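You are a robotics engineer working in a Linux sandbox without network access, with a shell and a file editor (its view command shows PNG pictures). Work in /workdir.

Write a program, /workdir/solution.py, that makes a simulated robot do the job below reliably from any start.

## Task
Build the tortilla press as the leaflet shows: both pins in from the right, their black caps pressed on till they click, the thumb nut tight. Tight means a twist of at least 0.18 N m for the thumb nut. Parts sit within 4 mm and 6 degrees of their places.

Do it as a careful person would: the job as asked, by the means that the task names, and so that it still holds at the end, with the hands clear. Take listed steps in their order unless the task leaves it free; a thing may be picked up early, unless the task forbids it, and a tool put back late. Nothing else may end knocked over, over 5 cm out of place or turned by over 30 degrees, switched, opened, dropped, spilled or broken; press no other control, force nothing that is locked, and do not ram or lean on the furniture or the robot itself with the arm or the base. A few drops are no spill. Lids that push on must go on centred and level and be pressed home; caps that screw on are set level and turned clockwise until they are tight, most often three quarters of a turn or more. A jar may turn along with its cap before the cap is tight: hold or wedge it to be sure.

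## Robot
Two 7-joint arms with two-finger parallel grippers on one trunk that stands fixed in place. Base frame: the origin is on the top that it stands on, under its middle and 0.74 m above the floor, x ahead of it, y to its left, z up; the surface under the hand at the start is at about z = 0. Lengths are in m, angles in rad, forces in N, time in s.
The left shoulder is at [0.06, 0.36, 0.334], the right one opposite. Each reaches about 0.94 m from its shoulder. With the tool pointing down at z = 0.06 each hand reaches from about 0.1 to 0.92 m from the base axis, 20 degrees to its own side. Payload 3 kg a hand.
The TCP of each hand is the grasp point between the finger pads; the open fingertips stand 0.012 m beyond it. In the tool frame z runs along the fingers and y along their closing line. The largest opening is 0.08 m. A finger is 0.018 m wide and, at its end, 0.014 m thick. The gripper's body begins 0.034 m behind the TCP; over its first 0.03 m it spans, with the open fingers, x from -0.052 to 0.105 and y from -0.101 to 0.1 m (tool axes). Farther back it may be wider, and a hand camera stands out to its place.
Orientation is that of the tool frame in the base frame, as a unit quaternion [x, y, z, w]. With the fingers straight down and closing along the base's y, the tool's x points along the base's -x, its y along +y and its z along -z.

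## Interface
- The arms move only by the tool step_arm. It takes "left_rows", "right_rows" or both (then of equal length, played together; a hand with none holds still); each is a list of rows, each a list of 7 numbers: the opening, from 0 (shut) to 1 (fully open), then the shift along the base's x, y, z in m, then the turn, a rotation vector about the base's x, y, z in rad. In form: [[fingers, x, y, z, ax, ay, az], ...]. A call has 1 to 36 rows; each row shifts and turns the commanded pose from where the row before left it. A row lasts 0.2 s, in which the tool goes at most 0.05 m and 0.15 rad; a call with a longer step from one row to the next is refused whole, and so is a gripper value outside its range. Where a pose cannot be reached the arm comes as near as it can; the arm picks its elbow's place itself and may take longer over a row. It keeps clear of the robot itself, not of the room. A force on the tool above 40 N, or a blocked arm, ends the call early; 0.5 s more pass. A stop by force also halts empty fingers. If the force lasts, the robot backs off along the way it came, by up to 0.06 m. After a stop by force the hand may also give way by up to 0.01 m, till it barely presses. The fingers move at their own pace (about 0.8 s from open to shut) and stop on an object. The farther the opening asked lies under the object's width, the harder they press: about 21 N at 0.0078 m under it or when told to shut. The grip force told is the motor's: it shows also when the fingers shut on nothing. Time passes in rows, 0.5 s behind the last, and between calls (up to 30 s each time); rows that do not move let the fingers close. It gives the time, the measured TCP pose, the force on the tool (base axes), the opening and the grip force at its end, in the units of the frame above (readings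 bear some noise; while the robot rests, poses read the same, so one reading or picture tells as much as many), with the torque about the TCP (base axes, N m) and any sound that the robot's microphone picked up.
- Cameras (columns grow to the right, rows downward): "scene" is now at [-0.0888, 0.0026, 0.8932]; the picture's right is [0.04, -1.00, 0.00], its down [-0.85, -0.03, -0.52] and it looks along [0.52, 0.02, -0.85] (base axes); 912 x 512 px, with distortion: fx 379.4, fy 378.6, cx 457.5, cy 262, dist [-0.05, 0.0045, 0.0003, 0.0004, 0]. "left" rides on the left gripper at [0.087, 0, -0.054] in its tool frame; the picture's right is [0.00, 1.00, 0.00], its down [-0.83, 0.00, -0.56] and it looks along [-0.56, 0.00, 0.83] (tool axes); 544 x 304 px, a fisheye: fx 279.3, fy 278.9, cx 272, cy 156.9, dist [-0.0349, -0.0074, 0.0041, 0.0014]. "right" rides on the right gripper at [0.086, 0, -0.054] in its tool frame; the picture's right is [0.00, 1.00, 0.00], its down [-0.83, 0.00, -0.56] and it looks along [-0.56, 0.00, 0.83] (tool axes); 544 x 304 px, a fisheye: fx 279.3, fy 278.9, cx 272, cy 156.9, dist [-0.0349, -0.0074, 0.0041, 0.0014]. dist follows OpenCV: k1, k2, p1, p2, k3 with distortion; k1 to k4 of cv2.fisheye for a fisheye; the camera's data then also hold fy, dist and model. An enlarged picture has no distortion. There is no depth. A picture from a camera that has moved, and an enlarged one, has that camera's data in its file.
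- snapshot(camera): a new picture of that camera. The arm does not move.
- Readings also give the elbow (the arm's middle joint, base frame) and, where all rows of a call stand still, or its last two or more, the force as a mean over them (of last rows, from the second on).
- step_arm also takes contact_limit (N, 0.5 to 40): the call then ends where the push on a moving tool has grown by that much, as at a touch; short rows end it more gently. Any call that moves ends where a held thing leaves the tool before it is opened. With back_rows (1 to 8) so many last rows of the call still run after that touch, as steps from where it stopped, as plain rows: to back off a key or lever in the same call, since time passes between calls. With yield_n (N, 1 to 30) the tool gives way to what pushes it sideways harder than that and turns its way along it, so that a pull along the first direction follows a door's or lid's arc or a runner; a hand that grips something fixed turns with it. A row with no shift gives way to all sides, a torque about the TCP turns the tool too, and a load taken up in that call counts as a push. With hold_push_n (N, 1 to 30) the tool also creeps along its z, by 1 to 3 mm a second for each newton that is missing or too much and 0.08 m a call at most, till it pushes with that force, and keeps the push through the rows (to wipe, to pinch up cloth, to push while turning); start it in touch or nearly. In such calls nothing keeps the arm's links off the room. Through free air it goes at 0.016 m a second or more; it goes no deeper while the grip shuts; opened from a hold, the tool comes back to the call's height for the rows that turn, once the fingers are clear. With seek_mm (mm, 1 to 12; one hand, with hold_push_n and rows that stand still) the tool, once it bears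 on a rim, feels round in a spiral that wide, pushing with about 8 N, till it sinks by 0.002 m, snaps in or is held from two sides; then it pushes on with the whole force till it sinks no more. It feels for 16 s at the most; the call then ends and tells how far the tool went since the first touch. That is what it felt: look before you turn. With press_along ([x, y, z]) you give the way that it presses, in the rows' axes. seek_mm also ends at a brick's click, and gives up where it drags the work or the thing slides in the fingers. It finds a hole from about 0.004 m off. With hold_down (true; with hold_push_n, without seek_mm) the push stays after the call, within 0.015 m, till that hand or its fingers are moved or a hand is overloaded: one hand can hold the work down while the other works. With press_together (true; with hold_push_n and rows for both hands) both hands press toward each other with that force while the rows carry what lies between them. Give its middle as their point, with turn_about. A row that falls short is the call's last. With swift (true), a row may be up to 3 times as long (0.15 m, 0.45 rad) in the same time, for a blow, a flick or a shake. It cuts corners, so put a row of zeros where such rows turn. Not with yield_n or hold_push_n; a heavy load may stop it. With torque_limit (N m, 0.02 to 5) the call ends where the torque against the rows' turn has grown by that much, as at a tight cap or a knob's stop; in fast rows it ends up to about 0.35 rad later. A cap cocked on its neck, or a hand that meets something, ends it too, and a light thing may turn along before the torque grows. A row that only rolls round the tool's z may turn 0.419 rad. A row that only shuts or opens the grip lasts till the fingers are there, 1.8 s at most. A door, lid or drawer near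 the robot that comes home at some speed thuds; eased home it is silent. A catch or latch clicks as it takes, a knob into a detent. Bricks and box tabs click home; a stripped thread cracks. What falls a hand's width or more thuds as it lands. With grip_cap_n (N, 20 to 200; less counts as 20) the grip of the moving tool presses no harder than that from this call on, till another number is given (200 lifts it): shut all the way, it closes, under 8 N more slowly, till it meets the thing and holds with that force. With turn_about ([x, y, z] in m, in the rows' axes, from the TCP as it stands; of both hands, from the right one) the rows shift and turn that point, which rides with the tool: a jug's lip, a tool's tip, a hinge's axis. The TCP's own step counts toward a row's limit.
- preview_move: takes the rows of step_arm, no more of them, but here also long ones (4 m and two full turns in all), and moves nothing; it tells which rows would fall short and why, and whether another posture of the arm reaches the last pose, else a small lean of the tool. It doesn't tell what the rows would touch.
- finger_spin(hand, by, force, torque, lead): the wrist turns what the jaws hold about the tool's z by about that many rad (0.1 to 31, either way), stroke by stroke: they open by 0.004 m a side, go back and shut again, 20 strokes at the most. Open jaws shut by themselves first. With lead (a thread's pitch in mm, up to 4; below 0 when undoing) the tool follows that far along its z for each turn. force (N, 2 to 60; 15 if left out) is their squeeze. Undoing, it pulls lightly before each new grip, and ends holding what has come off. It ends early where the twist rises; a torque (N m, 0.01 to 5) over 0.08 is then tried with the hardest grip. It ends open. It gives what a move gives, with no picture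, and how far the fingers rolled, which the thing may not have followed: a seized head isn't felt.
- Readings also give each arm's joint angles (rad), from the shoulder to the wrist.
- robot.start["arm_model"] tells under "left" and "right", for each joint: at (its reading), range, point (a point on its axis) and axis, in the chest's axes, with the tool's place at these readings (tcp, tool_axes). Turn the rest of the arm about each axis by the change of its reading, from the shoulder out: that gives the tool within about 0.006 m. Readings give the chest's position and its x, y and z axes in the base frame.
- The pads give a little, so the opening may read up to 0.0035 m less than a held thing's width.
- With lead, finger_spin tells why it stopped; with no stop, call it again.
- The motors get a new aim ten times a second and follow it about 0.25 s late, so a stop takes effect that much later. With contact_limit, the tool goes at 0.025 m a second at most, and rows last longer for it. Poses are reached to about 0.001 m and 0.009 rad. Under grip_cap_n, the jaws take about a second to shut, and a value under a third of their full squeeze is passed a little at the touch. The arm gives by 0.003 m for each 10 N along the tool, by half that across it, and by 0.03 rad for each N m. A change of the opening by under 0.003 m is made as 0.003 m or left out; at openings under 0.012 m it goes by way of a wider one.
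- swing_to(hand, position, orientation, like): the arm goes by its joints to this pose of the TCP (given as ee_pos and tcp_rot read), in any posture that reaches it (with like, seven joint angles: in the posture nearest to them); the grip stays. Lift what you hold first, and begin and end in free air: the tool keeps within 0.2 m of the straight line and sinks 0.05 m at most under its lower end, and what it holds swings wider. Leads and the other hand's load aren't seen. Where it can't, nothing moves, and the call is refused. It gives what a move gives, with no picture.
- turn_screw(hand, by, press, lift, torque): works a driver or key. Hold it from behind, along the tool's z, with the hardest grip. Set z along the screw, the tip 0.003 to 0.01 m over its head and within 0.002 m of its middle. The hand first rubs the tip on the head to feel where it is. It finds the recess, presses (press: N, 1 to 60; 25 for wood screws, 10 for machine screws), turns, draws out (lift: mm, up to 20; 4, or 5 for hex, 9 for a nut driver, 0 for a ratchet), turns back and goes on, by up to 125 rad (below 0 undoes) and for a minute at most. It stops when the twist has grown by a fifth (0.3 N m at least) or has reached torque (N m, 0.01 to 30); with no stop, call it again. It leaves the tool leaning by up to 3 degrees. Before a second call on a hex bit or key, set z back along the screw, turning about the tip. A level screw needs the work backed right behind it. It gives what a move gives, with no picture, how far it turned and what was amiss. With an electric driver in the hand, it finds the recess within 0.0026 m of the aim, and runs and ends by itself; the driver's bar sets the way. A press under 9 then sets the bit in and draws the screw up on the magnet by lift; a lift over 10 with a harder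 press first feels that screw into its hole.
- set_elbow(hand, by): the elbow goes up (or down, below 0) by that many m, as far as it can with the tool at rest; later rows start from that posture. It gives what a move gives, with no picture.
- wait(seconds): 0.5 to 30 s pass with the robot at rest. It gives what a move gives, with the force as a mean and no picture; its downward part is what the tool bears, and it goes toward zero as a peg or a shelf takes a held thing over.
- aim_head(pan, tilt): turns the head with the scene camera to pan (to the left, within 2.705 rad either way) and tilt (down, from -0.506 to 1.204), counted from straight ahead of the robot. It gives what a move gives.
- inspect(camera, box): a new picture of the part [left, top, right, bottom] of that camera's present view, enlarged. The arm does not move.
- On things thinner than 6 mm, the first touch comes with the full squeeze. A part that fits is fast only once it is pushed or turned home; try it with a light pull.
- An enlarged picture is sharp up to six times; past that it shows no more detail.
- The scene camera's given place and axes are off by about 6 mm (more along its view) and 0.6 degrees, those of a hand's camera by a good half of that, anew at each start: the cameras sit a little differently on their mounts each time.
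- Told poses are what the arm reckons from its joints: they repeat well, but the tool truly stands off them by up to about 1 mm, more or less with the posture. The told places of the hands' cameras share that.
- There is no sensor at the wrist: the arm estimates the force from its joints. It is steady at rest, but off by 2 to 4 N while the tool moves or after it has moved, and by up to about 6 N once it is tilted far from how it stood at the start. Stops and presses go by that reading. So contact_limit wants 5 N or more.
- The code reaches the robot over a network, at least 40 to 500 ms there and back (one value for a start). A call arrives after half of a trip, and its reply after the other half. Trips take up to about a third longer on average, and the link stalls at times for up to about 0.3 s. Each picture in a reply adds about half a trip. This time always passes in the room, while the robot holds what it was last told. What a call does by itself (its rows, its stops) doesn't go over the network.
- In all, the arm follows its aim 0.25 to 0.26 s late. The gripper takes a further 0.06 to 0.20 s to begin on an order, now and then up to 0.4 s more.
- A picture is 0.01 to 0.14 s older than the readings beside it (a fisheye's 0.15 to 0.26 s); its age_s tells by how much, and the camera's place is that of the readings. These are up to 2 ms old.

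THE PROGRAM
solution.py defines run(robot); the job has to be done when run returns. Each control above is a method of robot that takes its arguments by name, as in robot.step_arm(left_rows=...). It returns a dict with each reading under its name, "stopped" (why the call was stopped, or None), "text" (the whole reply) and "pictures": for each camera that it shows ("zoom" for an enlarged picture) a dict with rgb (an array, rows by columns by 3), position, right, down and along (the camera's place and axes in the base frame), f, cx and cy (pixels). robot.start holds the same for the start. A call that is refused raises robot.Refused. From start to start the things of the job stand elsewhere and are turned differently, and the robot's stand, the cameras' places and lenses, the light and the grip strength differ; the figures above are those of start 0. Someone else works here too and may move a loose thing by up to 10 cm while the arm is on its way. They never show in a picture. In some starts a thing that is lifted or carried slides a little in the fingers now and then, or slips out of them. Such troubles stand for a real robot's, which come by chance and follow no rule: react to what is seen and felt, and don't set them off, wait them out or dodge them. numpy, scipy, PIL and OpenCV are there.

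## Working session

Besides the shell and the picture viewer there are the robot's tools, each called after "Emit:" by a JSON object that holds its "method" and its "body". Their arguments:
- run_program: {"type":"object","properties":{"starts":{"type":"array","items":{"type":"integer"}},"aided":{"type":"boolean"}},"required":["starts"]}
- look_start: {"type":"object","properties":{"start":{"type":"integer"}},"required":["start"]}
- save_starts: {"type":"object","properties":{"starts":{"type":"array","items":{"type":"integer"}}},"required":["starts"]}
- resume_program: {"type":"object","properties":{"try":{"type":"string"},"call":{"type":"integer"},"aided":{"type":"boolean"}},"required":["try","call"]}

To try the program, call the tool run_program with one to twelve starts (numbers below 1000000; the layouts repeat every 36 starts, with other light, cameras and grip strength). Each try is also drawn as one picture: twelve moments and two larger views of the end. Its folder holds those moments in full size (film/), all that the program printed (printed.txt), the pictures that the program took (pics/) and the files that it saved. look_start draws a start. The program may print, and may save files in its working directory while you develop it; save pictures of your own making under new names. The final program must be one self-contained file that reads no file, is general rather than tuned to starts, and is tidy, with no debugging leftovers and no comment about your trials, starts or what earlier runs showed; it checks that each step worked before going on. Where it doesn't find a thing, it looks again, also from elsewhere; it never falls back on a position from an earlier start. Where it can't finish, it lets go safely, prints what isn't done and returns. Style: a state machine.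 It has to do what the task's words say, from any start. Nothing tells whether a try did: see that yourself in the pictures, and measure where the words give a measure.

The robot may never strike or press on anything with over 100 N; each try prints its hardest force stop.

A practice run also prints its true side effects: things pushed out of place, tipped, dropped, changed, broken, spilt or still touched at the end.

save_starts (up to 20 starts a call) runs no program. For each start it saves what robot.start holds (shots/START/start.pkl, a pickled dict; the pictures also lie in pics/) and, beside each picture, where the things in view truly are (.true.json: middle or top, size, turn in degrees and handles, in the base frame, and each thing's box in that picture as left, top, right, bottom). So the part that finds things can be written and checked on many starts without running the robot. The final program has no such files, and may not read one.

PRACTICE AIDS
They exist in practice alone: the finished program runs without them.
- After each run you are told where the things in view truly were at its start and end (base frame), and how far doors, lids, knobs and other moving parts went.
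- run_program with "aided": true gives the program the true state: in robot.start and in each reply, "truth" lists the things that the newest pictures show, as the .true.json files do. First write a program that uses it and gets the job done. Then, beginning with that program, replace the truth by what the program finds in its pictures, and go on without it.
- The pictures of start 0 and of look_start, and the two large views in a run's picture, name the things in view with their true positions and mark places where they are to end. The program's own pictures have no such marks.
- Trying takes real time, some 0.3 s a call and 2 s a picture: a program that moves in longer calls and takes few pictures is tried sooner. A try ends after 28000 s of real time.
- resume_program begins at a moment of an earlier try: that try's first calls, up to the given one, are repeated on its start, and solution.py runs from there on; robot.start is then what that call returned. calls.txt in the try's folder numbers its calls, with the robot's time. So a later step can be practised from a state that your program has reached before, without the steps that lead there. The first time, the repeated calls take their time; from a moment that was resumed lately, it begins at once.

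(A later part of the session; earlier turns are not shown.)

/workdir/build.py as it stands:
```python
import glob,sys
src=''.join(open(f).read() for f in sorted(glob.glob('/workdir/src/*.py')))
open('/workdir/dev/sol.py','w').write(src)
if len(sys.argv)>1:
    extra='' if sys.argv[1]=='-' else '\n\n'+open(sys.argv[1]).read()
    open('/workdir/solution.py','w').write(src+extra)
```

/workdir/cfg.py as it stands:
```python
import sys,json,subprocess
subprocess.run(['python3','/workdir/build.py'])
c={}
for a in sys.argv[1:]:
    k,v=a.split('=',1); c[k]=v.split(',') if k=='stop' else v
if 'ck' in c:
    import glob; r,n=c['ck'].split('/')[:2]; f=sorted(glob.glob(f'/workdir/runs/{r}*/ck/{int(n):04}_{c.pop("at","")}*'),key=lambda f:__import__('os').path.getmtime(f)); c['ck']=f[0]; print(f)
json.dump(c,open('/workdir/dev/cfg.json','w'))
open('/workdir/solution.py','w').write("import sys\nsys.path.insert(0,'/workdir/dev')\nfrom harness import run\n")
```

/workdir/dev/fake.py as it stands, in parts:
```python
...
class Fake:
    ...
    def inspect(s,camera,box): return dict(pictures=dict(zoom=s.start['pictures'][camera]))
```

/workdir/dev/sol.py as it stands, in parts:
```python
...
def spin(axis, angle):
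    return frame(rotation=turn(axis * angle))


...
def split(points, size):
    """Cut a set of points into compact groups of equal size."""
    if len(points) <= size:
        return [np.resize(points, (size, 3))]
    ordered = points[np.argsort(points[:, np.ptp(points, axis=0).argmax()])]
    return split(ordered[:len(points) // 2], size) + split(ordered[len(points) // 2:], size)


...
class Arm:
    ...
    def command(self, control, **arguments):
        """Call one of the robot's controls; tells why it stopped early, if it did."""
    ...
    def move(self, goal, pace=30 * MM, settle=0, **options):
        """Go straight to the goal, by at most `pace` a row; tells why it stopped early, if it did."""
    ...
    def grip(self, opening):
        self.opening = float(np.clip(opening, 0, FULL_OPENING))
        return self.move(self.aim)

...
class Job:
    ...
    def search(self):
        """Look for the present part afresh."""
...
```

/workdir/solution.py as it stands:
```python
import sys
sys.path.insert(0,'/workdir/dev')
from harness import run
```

Emit:
{"method": "run_program", "body": {"starts": [23,24,25,26,28,29,31,32]}}

```text
start 23: the program ran to its end; ended at 1134 s after 639 calls; force stops 0; side effects: none; picture: runs/042_start23/film.png
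truly, at the start (base frame, m): short post middle [0.531, -0.292, 0.029], turned 38.0 degrees; tall post middle [0.578, -0.184, 0.058], turned 89.0 degrees; short post middle [0.494, -0.167, 0.029], turned -54.0 degrees; tall post middle [0.579, -0.124, 0.058], turned 89.0 degrees; press plate middle [0.398, -0.311, 0.027], turned -11.0 degrees; dowel middle [0.275, 0.354, 0.018], turned -179.0 degrees; dowel middle [0.369, 0.271, 0.024], turned 153.0 degrees; pressure block middle [0.435, 0.248, 0.013], turned 90.0 degrees; press lever middle [0.499, 0.284, 0.038], turned -180.0 degrees; red grip middle [0.332, 0.322, 0.021], turned 0.0 degrees; long pin middle [0.619, 0.282, 0.022], turned 84.0 degrees; short pin middle [0.565, 0.251, 0.022], turned 88.0 degrees; thumb nut middle [0.353, 0.405, 0.012], turned -150.0 degrees; pin cap middle [0.621, -0.321, 0.015], turned -81.0 degrees; pin cap middle [0.661, -0.156, 0.015], turned -17.0 degrees; pin board middle [0.489, 0.278, 0.012], turned 90.0 degrees
truly, at the end (base frame, m): short post middle [0.582, -0.044, 0.037], turned 90.0 degrees; tall post middle [0.382, 0.001, 0.064], turned 90.0 degrees; short post middle [0.582, 0.092, 0.037], turned -90.0 degrees; tall post middle [0.382, 0.048, 0.064], turned 90.0 degrees; press plate middle [0.504, 0.024, 0.053], turned 90.0 degrees; dowel middle [0.488, -0.014, 0.076], turned -27.0 degrees; dowel middle [0.488, 0.062, 0.076], turned 31.0 degrees; pressure block middle [0.488, 0.024, 0.081], turned -90.0 degrees; press lever middle [0.486, 0.025, 0.12], turned 90.0 degrees; red grip middle [0.588, 0.024, 0.125], turned -137.0 degrees; long pin middle [0.582, 0.023, 0.042], turned 84.0 degrees; short pin middle [0.382, 0.025, 0.099], turned 4.0 degrees; thumb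 nut middle [0.588, 0.024, 0.146], turned 49.0 degrees; pin cap middle [0.581, -0.068, 0.042], turned -1.0 degrees; pin cap middle [0.382, -0.02, 0.099], turned 0.0 degrees; pin board middle [0.489, 0.278, 0.012], turned 90.0 degrees
twists [ 0.   -0.03  0.01 -0.05 -0.04  0.01  0.02 -0.05  0.    0.03  0.31  0.03  0.17  0.29  0.1   0.3 ]
built 15

start 24: the program ran to its end; ended at 1124 s after 656 calls; force stops 0; side effects: none; picture: runs/042_start24/film.png
truly, at the start (base frame, m): short post middle [0.558, -0.417, 0.012], turned -106.0 degrees; tall post middle [0.57, -0.196, 0.058], turned 90.0 degrees; short post middle [0.664, -0.259, 0.023], turned -86.0 degrees; tall post middle [0.57, -0.136, 0.058], turned 90.0 degrees; press plate middle [0.429, -0.226, 0.027], turned 90.0 degrees; dowel middle [0.403, 0.214, 0.024], turned 114.0 degrees; dowel middle [0.252, 0.274, 0.018], turned 4.0 degrees; pressure block middle [0.445, 0.256, 0.013], turned 93.0 degrees; press lever middle [0.529, 0.285, 0.038], turned 7.0 degrees; red grip middle [0.376, 0.344, 0.021], turned 65.0 degrees; long pin middle [0.628, 0.3, 0.022], turned 82.0 degrees; short pin middle [0.575, 0.265, 0.022], turned 90.0 degrees; thumb nut middle [0.365, 0.42, 0.012], turned -125.0 degrees; pin cap middle [0.655, -0.366, 0.012], turned -171.0 degrees; pin cap middle [0.642, -0.164, 0.015], turned 59.0 degrees; pin board middle [0.499, 0.289, 0.012], turned 93.0 degrees
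truly, at the end (base frame, m): short post middle [0.582, -0.044, 0.037], turned 90.0 degrees; tall post middle [0.382, 0.001, 0.064], turned 90.0 degrees; short post middle [0.582, 0.092, 0.037], turned -90.0 degrees; tall post middle [0.382, 0.048, 0.064], turned 90.0 degrees; press plate middle [0.503, 0.023, 0.053], turned 90.0 degrees; dowel middle [0.487, 0.062, 0.076], turned 102.0 degrees; dowel middle [0.487, -0.014, 0.076], turned -12.0 degrees; pressure block middle [0.488, 0.024, 0.081], turned 90.0 degrees; press lever middle [0.486, 0.025, 0.12], turned 90.0 degrees; red grip middle [0.588, 0.024, 0.125], turned 161.0 degrees; long pin middle [0.581, 0.024, 0.042], turned 88.0 degrees; short pin middle [0.382, 0.025, 0.099], turned 4.0 degrees; thumb nut middle [0.588, 0.024, 0.146], turned -177.0 degrees; pin cap middle [0.581, -0.066, 0.042], turned -180.0 degrees; pin cap middle [0.382, -0.019, 0.099], turned 180.0 degrees; pin board middle [0.499, 0.289, 0.012], turned 93.0 degrees
twists [-0.04  0.01  0.05 -0.01  0.01 -0.02  0.   -0.02 -0.01 -0.02 -0.02 -0.02  0.    0.   -0.02 -0.01  0.01 -0.01  0.08  0.23  0.06  0.12  0.23  0.06  0.16  0.29]
built 15

start 25: the program ran to its end; ended at 1028 s after 640 calls; force stops 0; side effects: none; picture: runs/042_start25/film.png
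truly, at the start (base frame, m): short post middle [0.493, -0.144, 0.029], turned -10.0 degrees; tall post middle [0.573, -0.195, 0.058], turned 90.0 degrees; short post middle [0.651, -0.147, 0.029], turned -118.0 degrees; tall post middle [0.573, -0.135, 0.058], turned 90.0 degrees; press plate middle [0.433, -0.348, 0.027], turned -34.0 degrees; dowel middle [0.347, 0.312, 0.024], turned -20.0 degrees; dowel middle [0.306, 0.355, 0.005], turned -92.0 degrees; pressure block middle [0.435, 0.254, 0.013], turned 90.0 degrees; press lever middle [0.5, 0.29, 0.038], turned -180.0 degrees; red grip middle [0.204, 0.313, 0.015], turned 54.0 degrees; long pin middle [0.62, 0.288, 0.022], turned 76.0 degrees; short pin middle [0.565, 0.256, 0.022], turned 86.0 degrees; thumb nut middle [0.373, 0.43, 0.01], turned 147.0 degrees; pin cap middle [0.607, -0.233, 0.015], turned -139.0 degrees; pin cap middle [0.61, -0.189, 0.015], turned -85.0 degrees; press base middle [0.48, 0.024, 0.016], turned 90.0 degrees
truly, at the end (base frame, m): short post middle [0.582, -0.044, 0.037], turned -90.0 degrees; tall post middle [0.382, 0.001, 0.064], turned 90.0 degrees; short post middle [0.582, 0.092, 0.037], turned -90.0 degrees; tall post middle [0.382, 0.048, 0.064], turned 90.0 degrees; press plate middle [0.503, 0.023, 0.053], turned 90.0 degrees; dowel middle [0.487, 0.061, 0.076], turned -140.0 degrees; dowel middle [0.487, -0.015, 0.076], turned 86.0 degrees; pressure block middle [0.488, 0.024, 0.081], turned 90.0 degrees; press lever middle [0.485, 0.025, 0.12], turned 90.0 degrees; red grip middle [0.588, 0.024, 0.125], turned 116.0 degrees; long pin middle [0.582, 0.022, 0.042], turned 86.0 degrees; short pin middle [0.382, 0.025, 0.099], turned 4.0 degrees; thumb nut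 middle [0.588, 0.024, 0.146], turned 44.0 degrees; pin cap middle [0.382, -0.02, 0.099], turned 0.0 degrees; pin cap middle [0.581, -0.068, 0.042], turned 0.0 degrees; pin board middle [0.49, 0.284, 0.012], turned 90.0 degrees
twists [-0.01  0.    0.07 -0.02  0.   -0.02 -0.03  0.01 -0.03  0.01  0.31  0.06  0.26 -0.07  0.21]
built 15

start 26: the program ran to its end; ended at 1253 s after 688 calls; force stops 0; side effects: none; picture: runs/042_start26/film.png
truly, at the start (base frame, m): short post middle [0.669, -0.237, 0.023], turned -70.0 degrees; tall post middle [0.57, -0.196, 0.058], turned 90.0 degrees; short post middle [0.528, -0.405, 0.012], turned -93.0 degrees; tall post middle [0.57, -0.136, 0.058], turned 90.0 degrees; press plate middle [0.444, -0.174, 0.027], turned 176.0 degrees; dowel middle [0.319, 0.329, 0.018], turned -95.0 degrees; dowel middle [0.338, 0.198, 0.024], turned -175.0 degrees; pressure block middle [0.435, 0.254, 0.013], turned 90.0 degrees; press lever middle [0.5, 0.29, 0.038], turned -180.0 degrees; red grip middle [0.382, 0.285, 0.021], turned -100.0 degrees; long pin middle [0.62, 0.288, 0.022], turned 69.0 degrees; short pin middle [0.565, 0.256, 0.022], turned 85.0 degrees; thumb nut middle [0.398, 0.454, 0.006], turned 107.0 degrees; pin cap middle [0.631, -0.335, 0.015], turned -51.0 degrees; pin cap middle [0.64, -0.284, 0.015], turned -44.0 degrees; pin board middle [0.49, 0.284, 0.012], turned 90.0 degrees
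truly, at the end (base frame, m): short post middle [0.582, 0.092, 0.037], turned -90.0 degrees; tall post middle [0.382, 0.001, 0.064], turned 90.0 degrees; short post middle [0.582, -0.044, 0.037], turned 90.0 degrees; tall post middle [0.382, 0.048, 0.064], turned 90.0 degrees; press plate middle [0.505, 0.023, 0.053], turned 90.0 degrees; dowel middle [0.489, -0.015, 0.076], turned -113.0 degrees; dowel middle [0.489, 0.061, 0.076], turned 80.0 degrees; pressure block middle [0.489, 0.023, 0.081], turned 90.0 degrees; press lever middle [0.487, 0.025, 0.12], turned 89.0 degrees; red grip middle [0.589, 0.024, 0.125], turned -146.0 degrees; long pin middle [0.583, 0.023, 0.042], turned 84.0 degrees; short pin middle [0.383, 0.025, 0.099], turned 16.0 degrees; thumb nut middle [0.589, 0.024, 0.146], turned -6.0 degrees; pin cap middle [0.583, -0.067, 0.042], turned -180.0 degrees; pin cap middle [0.383, -0.02, 0.099], turned 180.0 degrees; pin board middle [0.49, 0.284, 0.012], turned 90.0 degrees
Trouble: the right arm was stopped on its way: stopped (right hand): the held thing left the tool; the commanded pose is now the measured one
Trouble: the left hand fell short: stopped in row 5 (left hand): the held thing left the tool; the commanded pose is now the measured one
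twists [-0.01  0.   -0.01 -0.01 -0.01 -0.02 -0.03 -0.03 -0.03  0.    0.25  0.03  0.15  0.39  0.01  0.19  0.32]
built 15

start 28: the program ran to its end; ended at 1323 s after 658 calls; force stops 0; side effects: none; picture: runs/042_start28/film.png
truly, at the start (base frame, m): short post middle [0.598, -0.391, 0.013], turned 12.0 degrees; tall post middle [0.57, -0.191, 0.058], turned 93.0 degrees; short post middle [0.611, -0.139, 0.029], turned -173.0 degrees; tall post middle [0.567, -0.131, 0.058], turned 93.0 degrees; press plate middle [0.449, -0.312, 0.027], turned 176.0 degrees; dowel middle [0.307, 0.247, 0.005], turned 90.0 degrees; dowel middle [0.395, 0.252, 0.024], turned 58.0 degrees; pressure block middle [0.435, 0.254, 0.013], turned 90.0 degrees; press lever middle [0.5, 0.29, 0.038], turned -180.0 degrees; red grip middle [0.224, 0.28, 0.015], turned -96.0 degrees; long pin middle [0.62, 0.288, 0.022], turned 78.0 degrees; short pin middle [0.565, 0.256, 0.022], turned 87.0 degrees; thumb nut middle [0.336, 0.43, 0.01], turned -1.0 degrees; pin cap middle [0.656, -0.249, 0.015], turned 15.0 degrees; post board middle [0.492, -0.225, 0.013], turned 93.0 degrees; press base middle [0.48, 0.024, 0.016], turned 90.0 degrees
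truly, at the end (base frame, m): short post middle [0.582, -0.044, 0.037], turned -90.0 degrees; tall post middle [0.382, 0.001, 0.064], turned 90.0 degrees; short post middle [0.582, 0.092, 0.037], turned -90.0 degrees; tall post middle [0.382, 0.048, 0.064], turned 90.0 degrees; press plate middle [0.504, 0.023, 0.053], turned 90.0 degrees; dowel middle [0.488, -0.015, 0.076], turned -29.0 degrees; dowel middle [0.488, 0.061, 0.076], turned 27.0 degrees; pressure block middle [0.489, 0.023, 0.081], turned 90.0 degrees; press lever middle [0.486, 0.024, 0.12], turned 90.0 degrees; red grip middle [0.589, 0.024, 0.125], turned -66.0 degrees; long pin middle [0.582, 0.023, 0.042], turned 85.0 degrees; short pin middle [0.382, 0.024, 0.099], turned 4.0 degrees; thumb nut middle [0.589, 0.024, 0.146], turned -134.0 degrees; pin cap middle [0.582, -0.068, 0.042], turned 180.0 degrees; pin cap middle [0.382, -0.02, 0.099], turned 0.0 degrees; pin board middle [0.49, 0.284, 0.012], turned 90.0 degrees
truly, parts that move: top right island unit drawer slides from 0 (shut) to 475 (open) mm: 0 at the start, 0 to 0 on the way, 0 at the end
twists [-0.02 -0.03  0.    0.    0.01  0.    0.02  0.   -0.01 -0.02  0.35  0.12  0.37  0.02  0.16  0.41]
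built 15

start 29: the program ran to its end; ended at 1256 s after 638 calls; force stops 0; side effects: none; picture: runs/042_start29/film.png
truly, at the start (base frame, m): short post middle [0.556, -0.191, 0.029], turned 151.0 degrees; tall post middle [0.601, -0.209, 0.058], turned 88.0 degrees; short post middle [0.527, -0.093, 0.023], turned 175.0 degrees; tall post middle [0.603, -0.149, 0.058], turned 88.0 degrees; press plate middle [0.438, -0.297, 0.027], turned 173.0 degrees; dowel middle [0.421, 0.169, 0.024], turned 24.0 degrees; dowel middle [0.413, 0.129, 0.018], turned -75.0 degrees; pressure block middle [0.435, 0.254, 0.013], turned 90.0 degrees; press lever middle [0.5, 0.29, 0.038], turned -180.0 degrees; red grip middle [0.199, 0.29, 0.015], turned 18.0 degrees; long pin middle [0.62, 0.288, 0.022], turned 81.0 degrees; short pin middle [0.565, 0.256, 0.022], turned 87.0 degrees; thumb nut middle [0.362, 0.422, 0.012], turned 15.0 degrees; pin cap middle [0.63, -0.262, 0.015], turned -39.0 degrees; pin cap middle [0.661, -0.132, 0.015], turned 63.0 degrees; pin board middle [0.49, 0.284, 0.012], turned 90.0 degrees
truly, at the end (base frame, m): short post middle [0.582, -0.044, 0.037], turned 90.0 degrees; tall post middle [0.382, 0.001, 0.064], turned 90.0 degrees; short post middle [0.582, 0.092, 0.037], turned -90.0 degrees; tall post middle [0.382, 0.048, 0.064], turned 90.0 degrees; press plate middle [0.504, 0.023, 0.053], turned 90.0 degrees; dowel middle [0.488, -0.015, 0.076], turned 30.0 degrees; dowel middle [0.488, 0.061, 0.076], turned -19.0 degrees; pressure block middle [0.489, 0.024, 0.081], turned 90.0 degrees; press lever middle [0.486, 0.025, 0.12], turned 90.0 degrees; red grip middle [0.589, 0.025, 0.125], turned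 -151.0 degrees; long pin middle [0.581, 0.022, 0.042], turned 87.0 degrees; short pin middle [0.382, 0.025, 0.099], turned 6.0 degrees; thumb nut middle [0.589, 0.024, 0.146], turned -38.0 degrees; pin cap middle [0.382, -0.02, 0.099], turned -180.0 degrees; pin cap middle [0.582, -0.068, 0.042], turned -180.0 degrees; pin board middle [0.49, 0.284, 0.012], turned 90.0 degrees
twists [ 0.01 -0.02  0.01 -0.02 -0.03  0.01 -0.04 -0.02 -0.03  0.02  0.14 -0.04  0.24  0.18  0.04  0.14  0.21 -0.03  0.2 ]
built 15

start 31: the program ran to its end; ended at 1063 s after 653 calls; force stops 0; side effects: none; picture: runs/042_start31/film.png
truly, at the start (base frame, m): short post middle [0.481, -0.162, 0.029], turned 73.0 degrees; tall post middle [0.592, -0.192, 0.058], turned 88.0 degrees; short post middle [0.629, -0.342, 0.029], turned 176.0 degrees; tall post middle [0.595, -0.132, 0.058], turned 88.0 degrees; press plate middle [0.415, -0.311, 0.027], turned 9.0 degrees; dowel middle [0.412, 0.264, 0.024], turned -133.0 degrees; dowel middle [0.354, 0.33, 0.024], turned -3.0 degrees; pressure block middle [0.446, 0.254, 0.013], turned 87.0 degrees; press lever middle [0.513, 0.285, 0.038], turned 177.0 degrees; red grip middle [0.267, 0.314, 0.015], turned -139.0 degrees; long pin middle [0.633, 0.277, 0.022], turned 79.0 degrees; short pin middle [0.576, 0.249, 0.022], turned 84.0 degrees; thumb nut middle [0.376, 0.415, 0.012], turned -36.0 degrees; pin cap middle [0.656, -0.276, 0.015], turned 8.0 degrees; pin cap middle [0.635, -0.102, 0.015], turned -30.0 degrees; pin board middle [0.503, 0.28, 0.012], turned 87.0 degrees
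truly, at the end (base frame, m): short post middle [0.582, 0.092, 0.037], turned 90.0 degrees; tall post middle [0.382, 0.001, 0.064], turned 89.0 degrees; short post middle [0.582, -0.044, 0.037], turned -90.0 degrees; tall post middle [0.382, 0.048, 0.064], turned 90.0 degrees; press plate middle [0.503, 0.023, 0.053], turned 90.0 degrees; dowel middle [0.487, 0.061, 0.076], turned -106.0 degrees; dowel middle [0.487, -0.015, 0.076], turned -158.0 degrees; pressure block middle [0.488, 0.023, 0.081], turned -90.0 degrees; press lever middle [0.487, 0.024, 0.12], turned 90.0 degrees; red grip middle [0.589, 0.024, 0.125], turned 75.0 degrees; long pin middle [0.581, 0.023, 0.042], turned 87.0 degrees; short pin middle [0.383, 0.025, 0.099], turned 180.0 degrees; thumb nut middle [0.589, 0.024, 0.146], turned -103.0 degrees; pin cap middle [0.582, -0.067, 0.042], turned -180.0 degrees; pin cap middle [0.382, -0.02, 0.099], turned 0.0 degrees; pin board middle [0.503, 0.28, 0.012], turned 87.0 degrees
twists [ 0.01 -0.02  0.   -0.01  0.06  0.01 -0.01  0.    0.    0.03 -0.02 -0.04 -0.03 -0.03 -0.04 -0.01  0.   -0.02  0.1   0.14  0.4   0.1   0.18  0.36  0.01  0.26]
built 15

start 32: the program ran to its end; ended at 1210 s after 710 calls; force stops 0; side effects: none; picture: runs/042_start32/film.png
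truly, at the start (base frame, m): short post middle [0.645, -0.346, 0.029], turned 109.0 degrees; tall post middle [0.561, -0.207, 0.058], turned 92.0 degrees; short post middle [0.63, -0.24, 0.029], turned 9.0 degrees; tall post middle [0.559, -0.147, 0.058], turned 92.0 degrees; press plate middle [0.426, -0.199, 0.027], turned -14.0 degrees; dowel middle [0.335, 0.17, 0.024], turned -62.0 degrees; dowel middle [0.376, 0.287, 0.024], turned 7.0 degrees; pressure block middle [0.435, 0.254, 0.013], turned 90.0 degrees; press lever middle [0.5, 0.29, 0.038], turned -180.0 degrees; red grip middle [0.28, 0.294, 0.015], turned 35.0 degrees; long pin middle [0.62, 0.288, 0.022], turned 77.0 degrees; short pin middle [0.565, 0.256, 0.022], turned 86.0 degrees; thumb nut middle [0.318, 0.419, 0.01], turned -85.0 degrees; pin cap middle [0.598, -0.301, 0.015], turned 77.0 degrees; pin cap middle [0.661, -0.173, 0.009], turned 135.0 degrees; pin board middle [0.49, 0.284, 0.012], turned 90.0 degrees
truly, at the end (base frame, m): short post middle [0.582, -0.044, 0.037], turned 90.0 degrees; tall post middle [0.382, 0.001, 0.064], turned 90.0 degrees; short post middle [0.582, 0.092, 0.037], turned 90.0 degrees; tall post middle [0.382, 0.048, 0.064], turned 90.0 degrees; press plate middle [0.504, 0.023, 0.053], turned 90.0 degrees; dowel middle [0.488, 0.061, 0.076], turned -56.0 degrees; dowel middle [0.488, -0.015, 0.076], turned -34.0 degrees; pressure block middle [0.489, 0.024, 0.081], turned 90.0 degrees; press lever middle [0.486, 0.025, 0.12], turned 89.0 degrees; red grip middle [0.588, 0.024, 0.125], turned 154.0 degrees; long pin middle [0.582, 0.023, 0.042], turned 85.0 degrees; short pin middle [0.382, 0.025, 0.099], turned 4.0 degrees; thumb nut middle [0.588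, 0.024, 0.146], turned 62.0 degrees; pin cap middle [0.382, -0.019, 0.099], turned -180.0 degrees; pin cap middle [0.582, -0.067, 0.042], turned 0.0 degrees; pin board middle [0.49, 0.284, 0.012], turned 90.0 degrees
twists [ 0.   -0.04  0.   -0.03 -0.07 -0.02 -0.02 -0.02 -0.01 -0.03 -0.07  0.09 -0.02  0.1   0.17  0.04  0.15  0.08  0.07  0.14  0.01  0.1   0.17 -0.01  0.11  0.1   0.05  0.19  0.06  0.07  0.17  0.    0.16
  0.17  0.19]
built 15
```

```bash
cd /workdir; python3 - <<'E'
import glob,re,numpy as np
for r in sorted(glob.glob('runs/04[12]*')):
    t=open(r+'/log.txt').read()
    m=re.findall(r'twists \[([^\]]*)\]',t)
    if m:
        seg=t[t.index('tighten_nut'):]; G=re.findall(r' G(\d+)',seg)[3]; a=np.array(m[0].split(),float)
        arm=re.search(r't\d+ (\w) ',seg)[1]
        print(r[5:],arm,'G',G,'max',a.max(),'ratio %.4f'%(a.max()/int(G)),len(a), end=' | ')
E
echo; sed -n '/tighten_nut/,/PRINT twists/p' runs/042_start32/log.txt | tail -48 | head -20 | cut -c1-120
```

```text
041_start15 l G 44 max 0.44 ratio 0.0100 15 | 041_start16 l G 45 max 0.59 ratio 0.0131 25 | 041_start17 l G 40 max 0.46 ratio 0.0115 23 | 041_start18 l G 23 max 0.34 ratio 0.0148 45 | 041_start19 r G 29 max 0.33 ratio 0.0114 24 | 041_start2 l G 31 max 0.27 ratio 0.0087 14 | 041_start20 r G 23 max 0.25 ratio 0.0109 35 | 042_start23 l G 26 max 0.31 ratio 0.0119 16 | 042_start24 l G 26 max 0.29 ratio 0.0112 26 | 042_start25 l G 32 max 0.31 ratio 0.0097 15 | 042_start26 l G 28 max 0.39 ratio 0.0139 17 | 042_start28 l G 40 max 0.41 ratio 0.0102 16 | 042_start29 l G 26 max 0.24 ratio 0.0092 19 | 042_start31 l G 37 max 0.4 ratio 0.0108 26 | 042_start32 l G 22 max 0.19 ratio 0.0086 35 | 
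  #653 t1110 l 1r [0. 0. 0.]  -> [587.4  23.4 153.4] F[0.1 1.7 0. ] w26.9 G22 
  #654 t1112 l 5r [0. 0. 0.]  -> [587.7  23.7 153.3] F[ 0.8  2.7 -0.2] w26.9 G22 
  #655 t1113 l 1r [0. 0. 0.]  -> [587.6  23.7 153.2] F[ 0.4  2.2 -0.4] w44.1 
  #656 t1115 l 5r [0. 0. 0.]  -> [587.4  23.5 153.4] F[0.9 1.8 0. ] w44.1 
  #657 t1116 l 1r [0. 0. 0.]  -> [587.4  23.7 153.3] F[ 0.8  2.1 -0.2] w26.9 G22 
  #658 t1118 l 5r [0. 0. 0.]  -> [587.6  23.1 153.1] F[-0.3 -0.7 -1.8] w27.3 G22 
  #659 t1119 l 1r [0. 0. 0.]  -> [587.6  23.1 153.1] F[ 0.1 -0.4 -1.7] w44.5 
  #660 t1121 l 9r [0. 0. 0.]  -> [588.   23.6 153.6] F[-0.6 -0.5 -0.2] w44.5 
  #661 t1123 l 1r [0. 0. 0.]  -> [588.   23.6 153.4] F[-0.7 -0.3  0.1] w27.3 G22 
  #662 t1125 l 5r [0. 0. 0.]  -> [587.3  23.3 153.2] F[ 0.7  1.1 -0.4] w26.5 G21 
  #663 t1126 l 1r [0. 0. 0.]  -> [587.3  23.3 153.2] F[ 0.4  2.1 -0.2] w43.7 
  #664 t1127 l 5r [0. 0. 0.]  -> [588.1  23.6 153.2] F[-0.4  1.2 -0.2] w43.7 
  #665 t1129 l 1r [0. 0. 0.]  -> [588.   23.3 153.6] F[0.  1.  1.7] w26.5 G22 
  #666 t1131 l 5r [0. 0. 0.]  -> [587.4  23.8 153.3] F[ 0.6 -0.3 -1.3] w27.3 G22 
  #667 t1132 l 1r [0. 0. 0.]  -> [587.4  23.7 153.3] F[ 0.7 -0.2 -1.3] w44.1 
  #668 t1135 l 14r [0. 0. 0.]  -> [587.1  23.9 153.4] F[ 0.8  0.7 -0.4] w44.1 
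  #669 t1137 l 1r [0. 0. 0.]  -> [587.2  23.9 153.5] F[ 0.7  0.6 -0.4] w27.3 G22 
  #670 t1138 l 5r [0. 0. 0.]  -> [587.4  23.1 153.5] F[0.5 0.5 0.1] w27.3 G22 
  #671 t1140 l 1r [0. 0. 0.]  -> [587.5  23.1 153.5] F[ 0.   1.4 -0.5] w44.1 
  #672 t1142 l 9r [0. 0. 0.]  -> [587.5  23.5 153.6] F[ 0.2  0.5 -0.5] w44.1 
```

View /workdir/runs/042_start32/film.png

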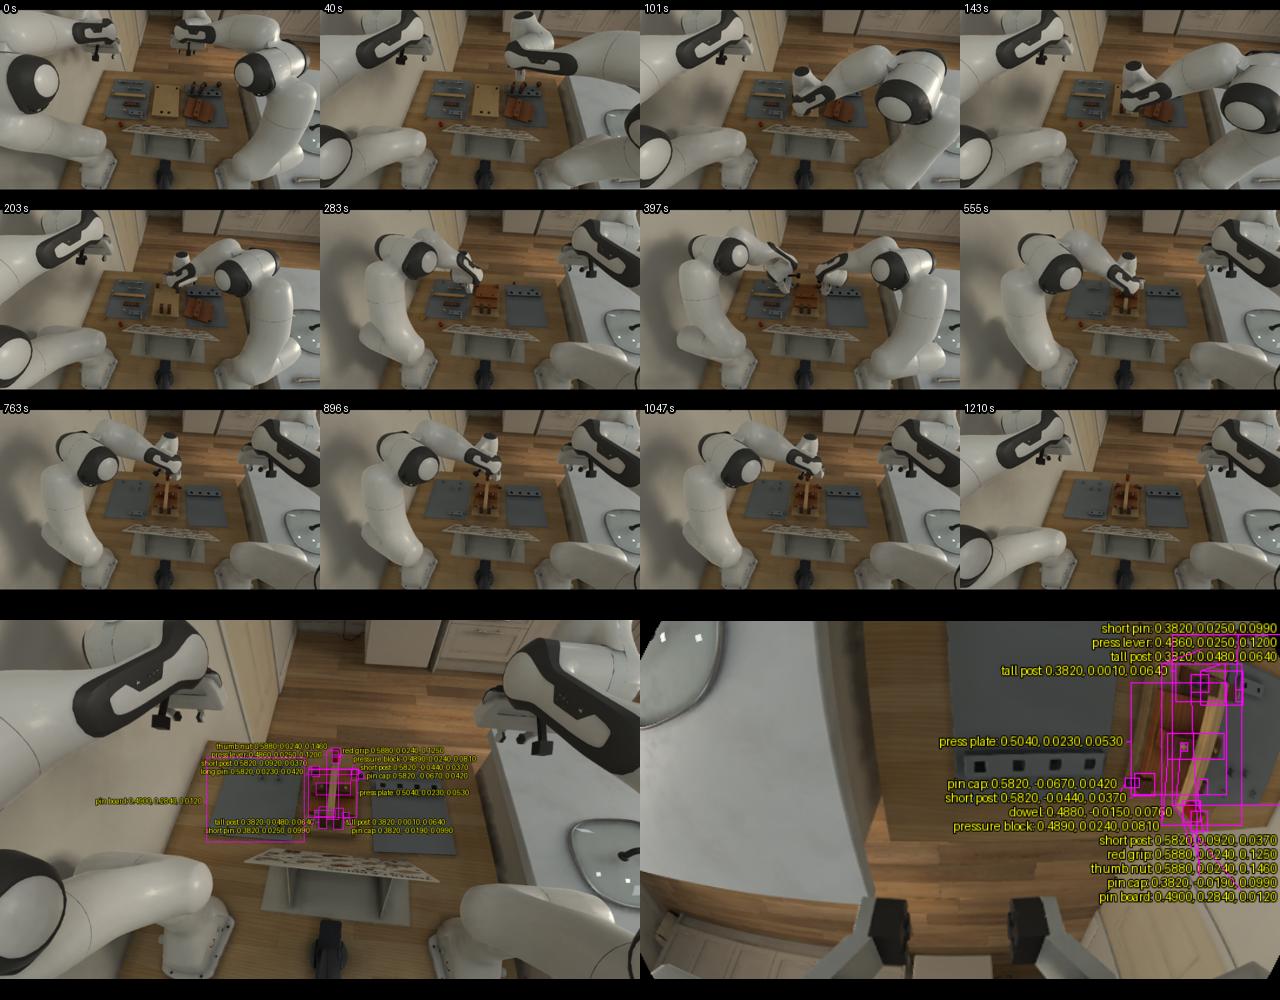

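```bash
cd /workdir; cat > exp/n1.py <<'E'
arm=job.arm; tool=job.wrench
def yaw():
    r=robot.inspect(camera=arm.name,box=[100,50,450,300])
    return [(x['name'][:5],x['yaw']) for x in r.get('truth',[]) if 'nut' in x['name'] or 'lever' in x['name']]
out=lambda *a: log('EXP',*a)
out(yaw())
for k in range(10):
    end=(40-k%2*60-k*11%30)*DEG
    arm.go(tool@spin(Z,end-20*DEG),settle=0); arm.grip(0); t0=arm.twist
    arm.move(tool@spin(Z,end),settle=0); t1=arm.twist; w=arm.width
    arm.command('wait',seconds=1); t2=arm.twist
    arm.command('wait',seconds=4); t3=arm.twist
    arm.grip(NUT_OPENING); t4=arm.twist
    out('creep',round(end/DEG),np.round([t1-t4,t2-t4,t3-t4,t0-t4],2),mm(w))
out(yaw())
for shut in (0,1):
  for lim in (0.15,0.2,0.25,0.3,0.35):
    res=[]
    for k in range(4):
        end=(40-k%2*60-k*11%30)*DEG
        arm.go(tool@spin(Z,end-40*DEG),settle=0)
        if shut: arm.grip(0)
        rows=[[0,0,0,0,0,-0.05]]*14
        s=arm.command('step_arm',**arm.rows(np.array(rows)),torque_limit=lim); arm.aim=arm.pose; t1=arm.twist
        arm.grip(NUT_OPENING); res.append((bool(s),round(float(t1-arm.twist),2)))
    out('limit',shut,lim,res)
out(yaw())
arm.go(tool)
for tq in (0.2,0.25,0.3,0.4):
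    s=arm.command('finger_spin',hand=arm.name,by=1.5,force=60,torque=tq); arm.aim=arm.pose
    out('spin',tq,s,yaw()); arm.opening=NUT_OPENING; arm.go(tool)
E
n=$(grep "centre_nut" runs/042_start32/log.txt | head -1); echo $n; grep -c REFUSED runs/042_start32/log.txt; grep -B3 centre_nut runs/042_start32/log.txt | head -1 | cut -c1-100; tail -22 runs/042_start32/calls.txt | head -14 | tr '\n' ';'
```

```text
== #699 centre_nut [thumb nut] real 1966 cpu 191
3
  #699 t1187 l 1r [0. 0. 0.]  -> [587.3  23.8 153.4] F[ 1.   2.8 -1.2] w44.1 
686 1171.6 s step_arm;687 1173.2 s step_arm;688 1174.3 s step_arm;689 1176.8 s step_arm;690 1178.5 s step_arm;691 1180.2 s step_arm;692 1181.5 s step_arm;693 1183.1 s step_arm;694 1184.4 s step_arm;695 1186.1 s step_arm;696 1187.1 s step_arm;697 1192.4 s step_arm;698 1194.0 s step_arm;699 1195.2 s step_arm;
```

```bash
cd /workdir; python3 cfg.py ck=042_start32/699 at=centre_nut exp=/workdir/exp/n1.py
```

```text
['/workdir/runs/042_start32/ck/0699_centre_nut.pkl']
```

Emit:
{"method": "resume_program", "body": {"try": "042_start32", "call": 696, "aided": true}}

```text
start 32: the program ran to its end; ended at 1655 s after 216 calls; force stops 0; side effects: none; picture: runs/043_start32/film.png
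truly, at the start (base frame, m): short post middle [0.645, -0.346, 0.029], turned 109.0 degrees; tall post middle [0.561, -0.207, 0.058], turned 92.0 degrees; short post middle [0.63, -0.24, 0.029], turned 9.0 degrees; tall post middle [0.559, -0.147, 0.058], turned 92.0 degrees; press plate middle [0.426, -0.199, 0.027], turned -14.0 degrees; dowel middle [0.335, 0.17, 0.024], turned -62.0 degrees; dowel middle [0.376, 0.287, 0.024], turned 7.0 degrees; pressure block middle [0.435, 0.254, 0.013], turned 90.0 degrees; press lever middle [0.5, 0.29, 0.038], turned -180.0 degrees; red grip middle [0.28, 0.294, 0.015], turned 35.0 degrees; long pin middle [0.62, 0.288, 0.022], turned 77.0 degrees; short pin middle [0.565, 0.256, 0.022], turned 86.0 degrees; thumb nut middle [0.318, 0.419, 0.01], turned -85.0 degrees; pin cap middle [0.598, -0.301, 0.015], turned 77.0 degrees; pin cap middle [0.661, -0.173, 0.009], turned 135.0 degrees; pin board middle [0.49, 0.284, 0.012], turned 90.0 degrees
truly, at the end (base frame, m): short post middle [0.582, -0.044, 0.037], turned 90.0 degrees; tall post middle [0.382, 0.001, 0.064], turned 90.0 degrees; short post middle [0.582, 0.092, 0.037], turned 90.0 degrees; tall post middle [0.382, 0.048, 0.064], turned 90.0 degrees; press plate middle [0.504, 0.023, 0.053], turned 90.0 degrees; dowel middle [0.488, 0.061, 0.076], turned -56.0 degrees; dowel middle [0.488, -0.015, 0.076], turned -33.0 degrees; pressure block middle [0.489, 0.024, 0.081], turned 90.0 degrees; press lever middle [0.486, 0.026, 0.12], turned 90.0 degrees; red grip middle [0.589, 0.026, 0.125], turned 154.0 degrees; long pin middle [0.582, 0.023, 0.042], turned 86.0 degrees; short pin middle [0.382, 0.025, 0.099], turned -180.0 degrees; thumb nut middle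 [0.589, 0.026, 0.146], turned 59.0 degrees; pin cap middle [0.382, -0.02, 0.099], turned -180.0 degrees; pin cap middle [0.582, -0.067, 0.042], turned 0.0 degrees; press base middle [0.48, 0.024, 0.016], turned 90.0 degrees
```

```bash
cd /workdir; grep "EXP\|Error\|rolled" runs/043_start32/log.txt | cut -c1-200
```

```text
EXP [('press', 90.0), ('thumb', 62.0)]
EXP creep 40 [-0.05 -0.05 -0.03  0.03] 26.9
EXP creep -31 [0.15 0.1  0.12 0.12] 27.3
EXP creep 18 [ 0.27  0.2   0.15 -0.1 ] 26.9
EXP creep -23 [-0.03  0.02  0.03 -0.07] 27.3
EXP creep 26 [ 0.14  0.11  0.08 -0.02] 27.3
EXP creep -45 [0.02 0.02 0.03 0.12] 26.5
EXP creep 34 [0.1  0.09 0.07 0.07] 27.3
EXP creep -37 [ 0.02 -0.04 -0.08 -0.13] 26.9
EXP creep 12 [-0.02 -0.02 -0.01  0.12] 26.9
EXP creep -29 [0.08 0.09 0.06 0.04] 27.7
EXP [('press', 89.0), ('thumb', 60.0)]
EXP limit 0 0.15 [(False, -0.01), (True, 0.0), (False, 0.0), (True, 0.0)]
EXP limit 0 0.2 [(False, 0.01), (False, 0.01), (False, 0.0), (False, -0.01)]
EXP limit 0 0.25 [(False, 0.0), (True, 0.0), (False, -0.01), (False, 0.0)]
EXP limit 0 0.3 [(False, -0.01), (False, -0.01), (False, 0.0), (False, -0.01)]
EXP limit 0 0.35 [(False, 0.0), (False, 0.01), (False, 0.01), (False, -0.01)]
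EXP limit 1 0.15 [(True, -0.1), (True, 0.0), (True, 0.0), (True, -0.02)]
EXP limit 1 0.2 [(True, -0.1), (True, 0.01), (True, -0.02), (True, -0.04)]
EXP limit 1 0.25 [(True, 0.01), (True, 0.02), (True, -0.05), (False, 0.16)]
EXP limit 1 0.3 [(True, 0.06), (True, 0.02), (True, 0.01), (False, -0.02)]
EXP limit 1 0.35 [(False, -0.02), (True, 0.02), (False, 0.09), (True, 0.03)]
EXP [('press', 89.0), ('thumb', 58.0)]
      fingers rolled: 0.314 | strokes: 2 | stopped: the twist at the wrist rose to the torque asked for
EXP spin 0.2 the twist at the wrist rose to the torque asked for [('press', 90.0), ('thumb', 59.0)]
      fingers rolled: 0.314 | strokes: 2 | stopped: the twist at the wrist rose to the torque asked for
EXP spin 0.25 the twist at the wrist rose to the torque asked for [('press', 90.0), ('thumb', 58.0)]
      fingers rolled: 1.501 | strokes: 2
EXP spin 0.3 None [('press', 90.0), ('thumb', 59.0)]
      fingers rolled: 1.501 | strokes: 2
EXP spin 0.4 None [('press', 90.0), ('thumb', 59.0)]
```

```bash
cd /workdir && ls && wc -l src/*.py && cat dev/cfg.json && df -h /workdir | tail -1
```

```text
build.py
cfg.py
dev
exp
lg.sh
mont.py
ov.py
pics
runs
shots
solution.py
src
src_035
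start0
tr.py
v
   328 src/10_geometry.py
   237 src/20_parts.py
   191 src/30_fit.py
    74 src/35_world.py
   408 src/40_find.py
   111 src/50_arm.py
   380 src/60_motion.py
   366 src/70_grasps.py
   175 src/80_survey.py
   131 src/85_sight.py
   554 src/90_job.py
  2955 total
{"ck": "/workdir/runs/042_start32/ck/0699_centre_nut.pkl", "exp": "/workdir/exp/n1.py"}/dev/vda        252G   24G   58G  29% /
```

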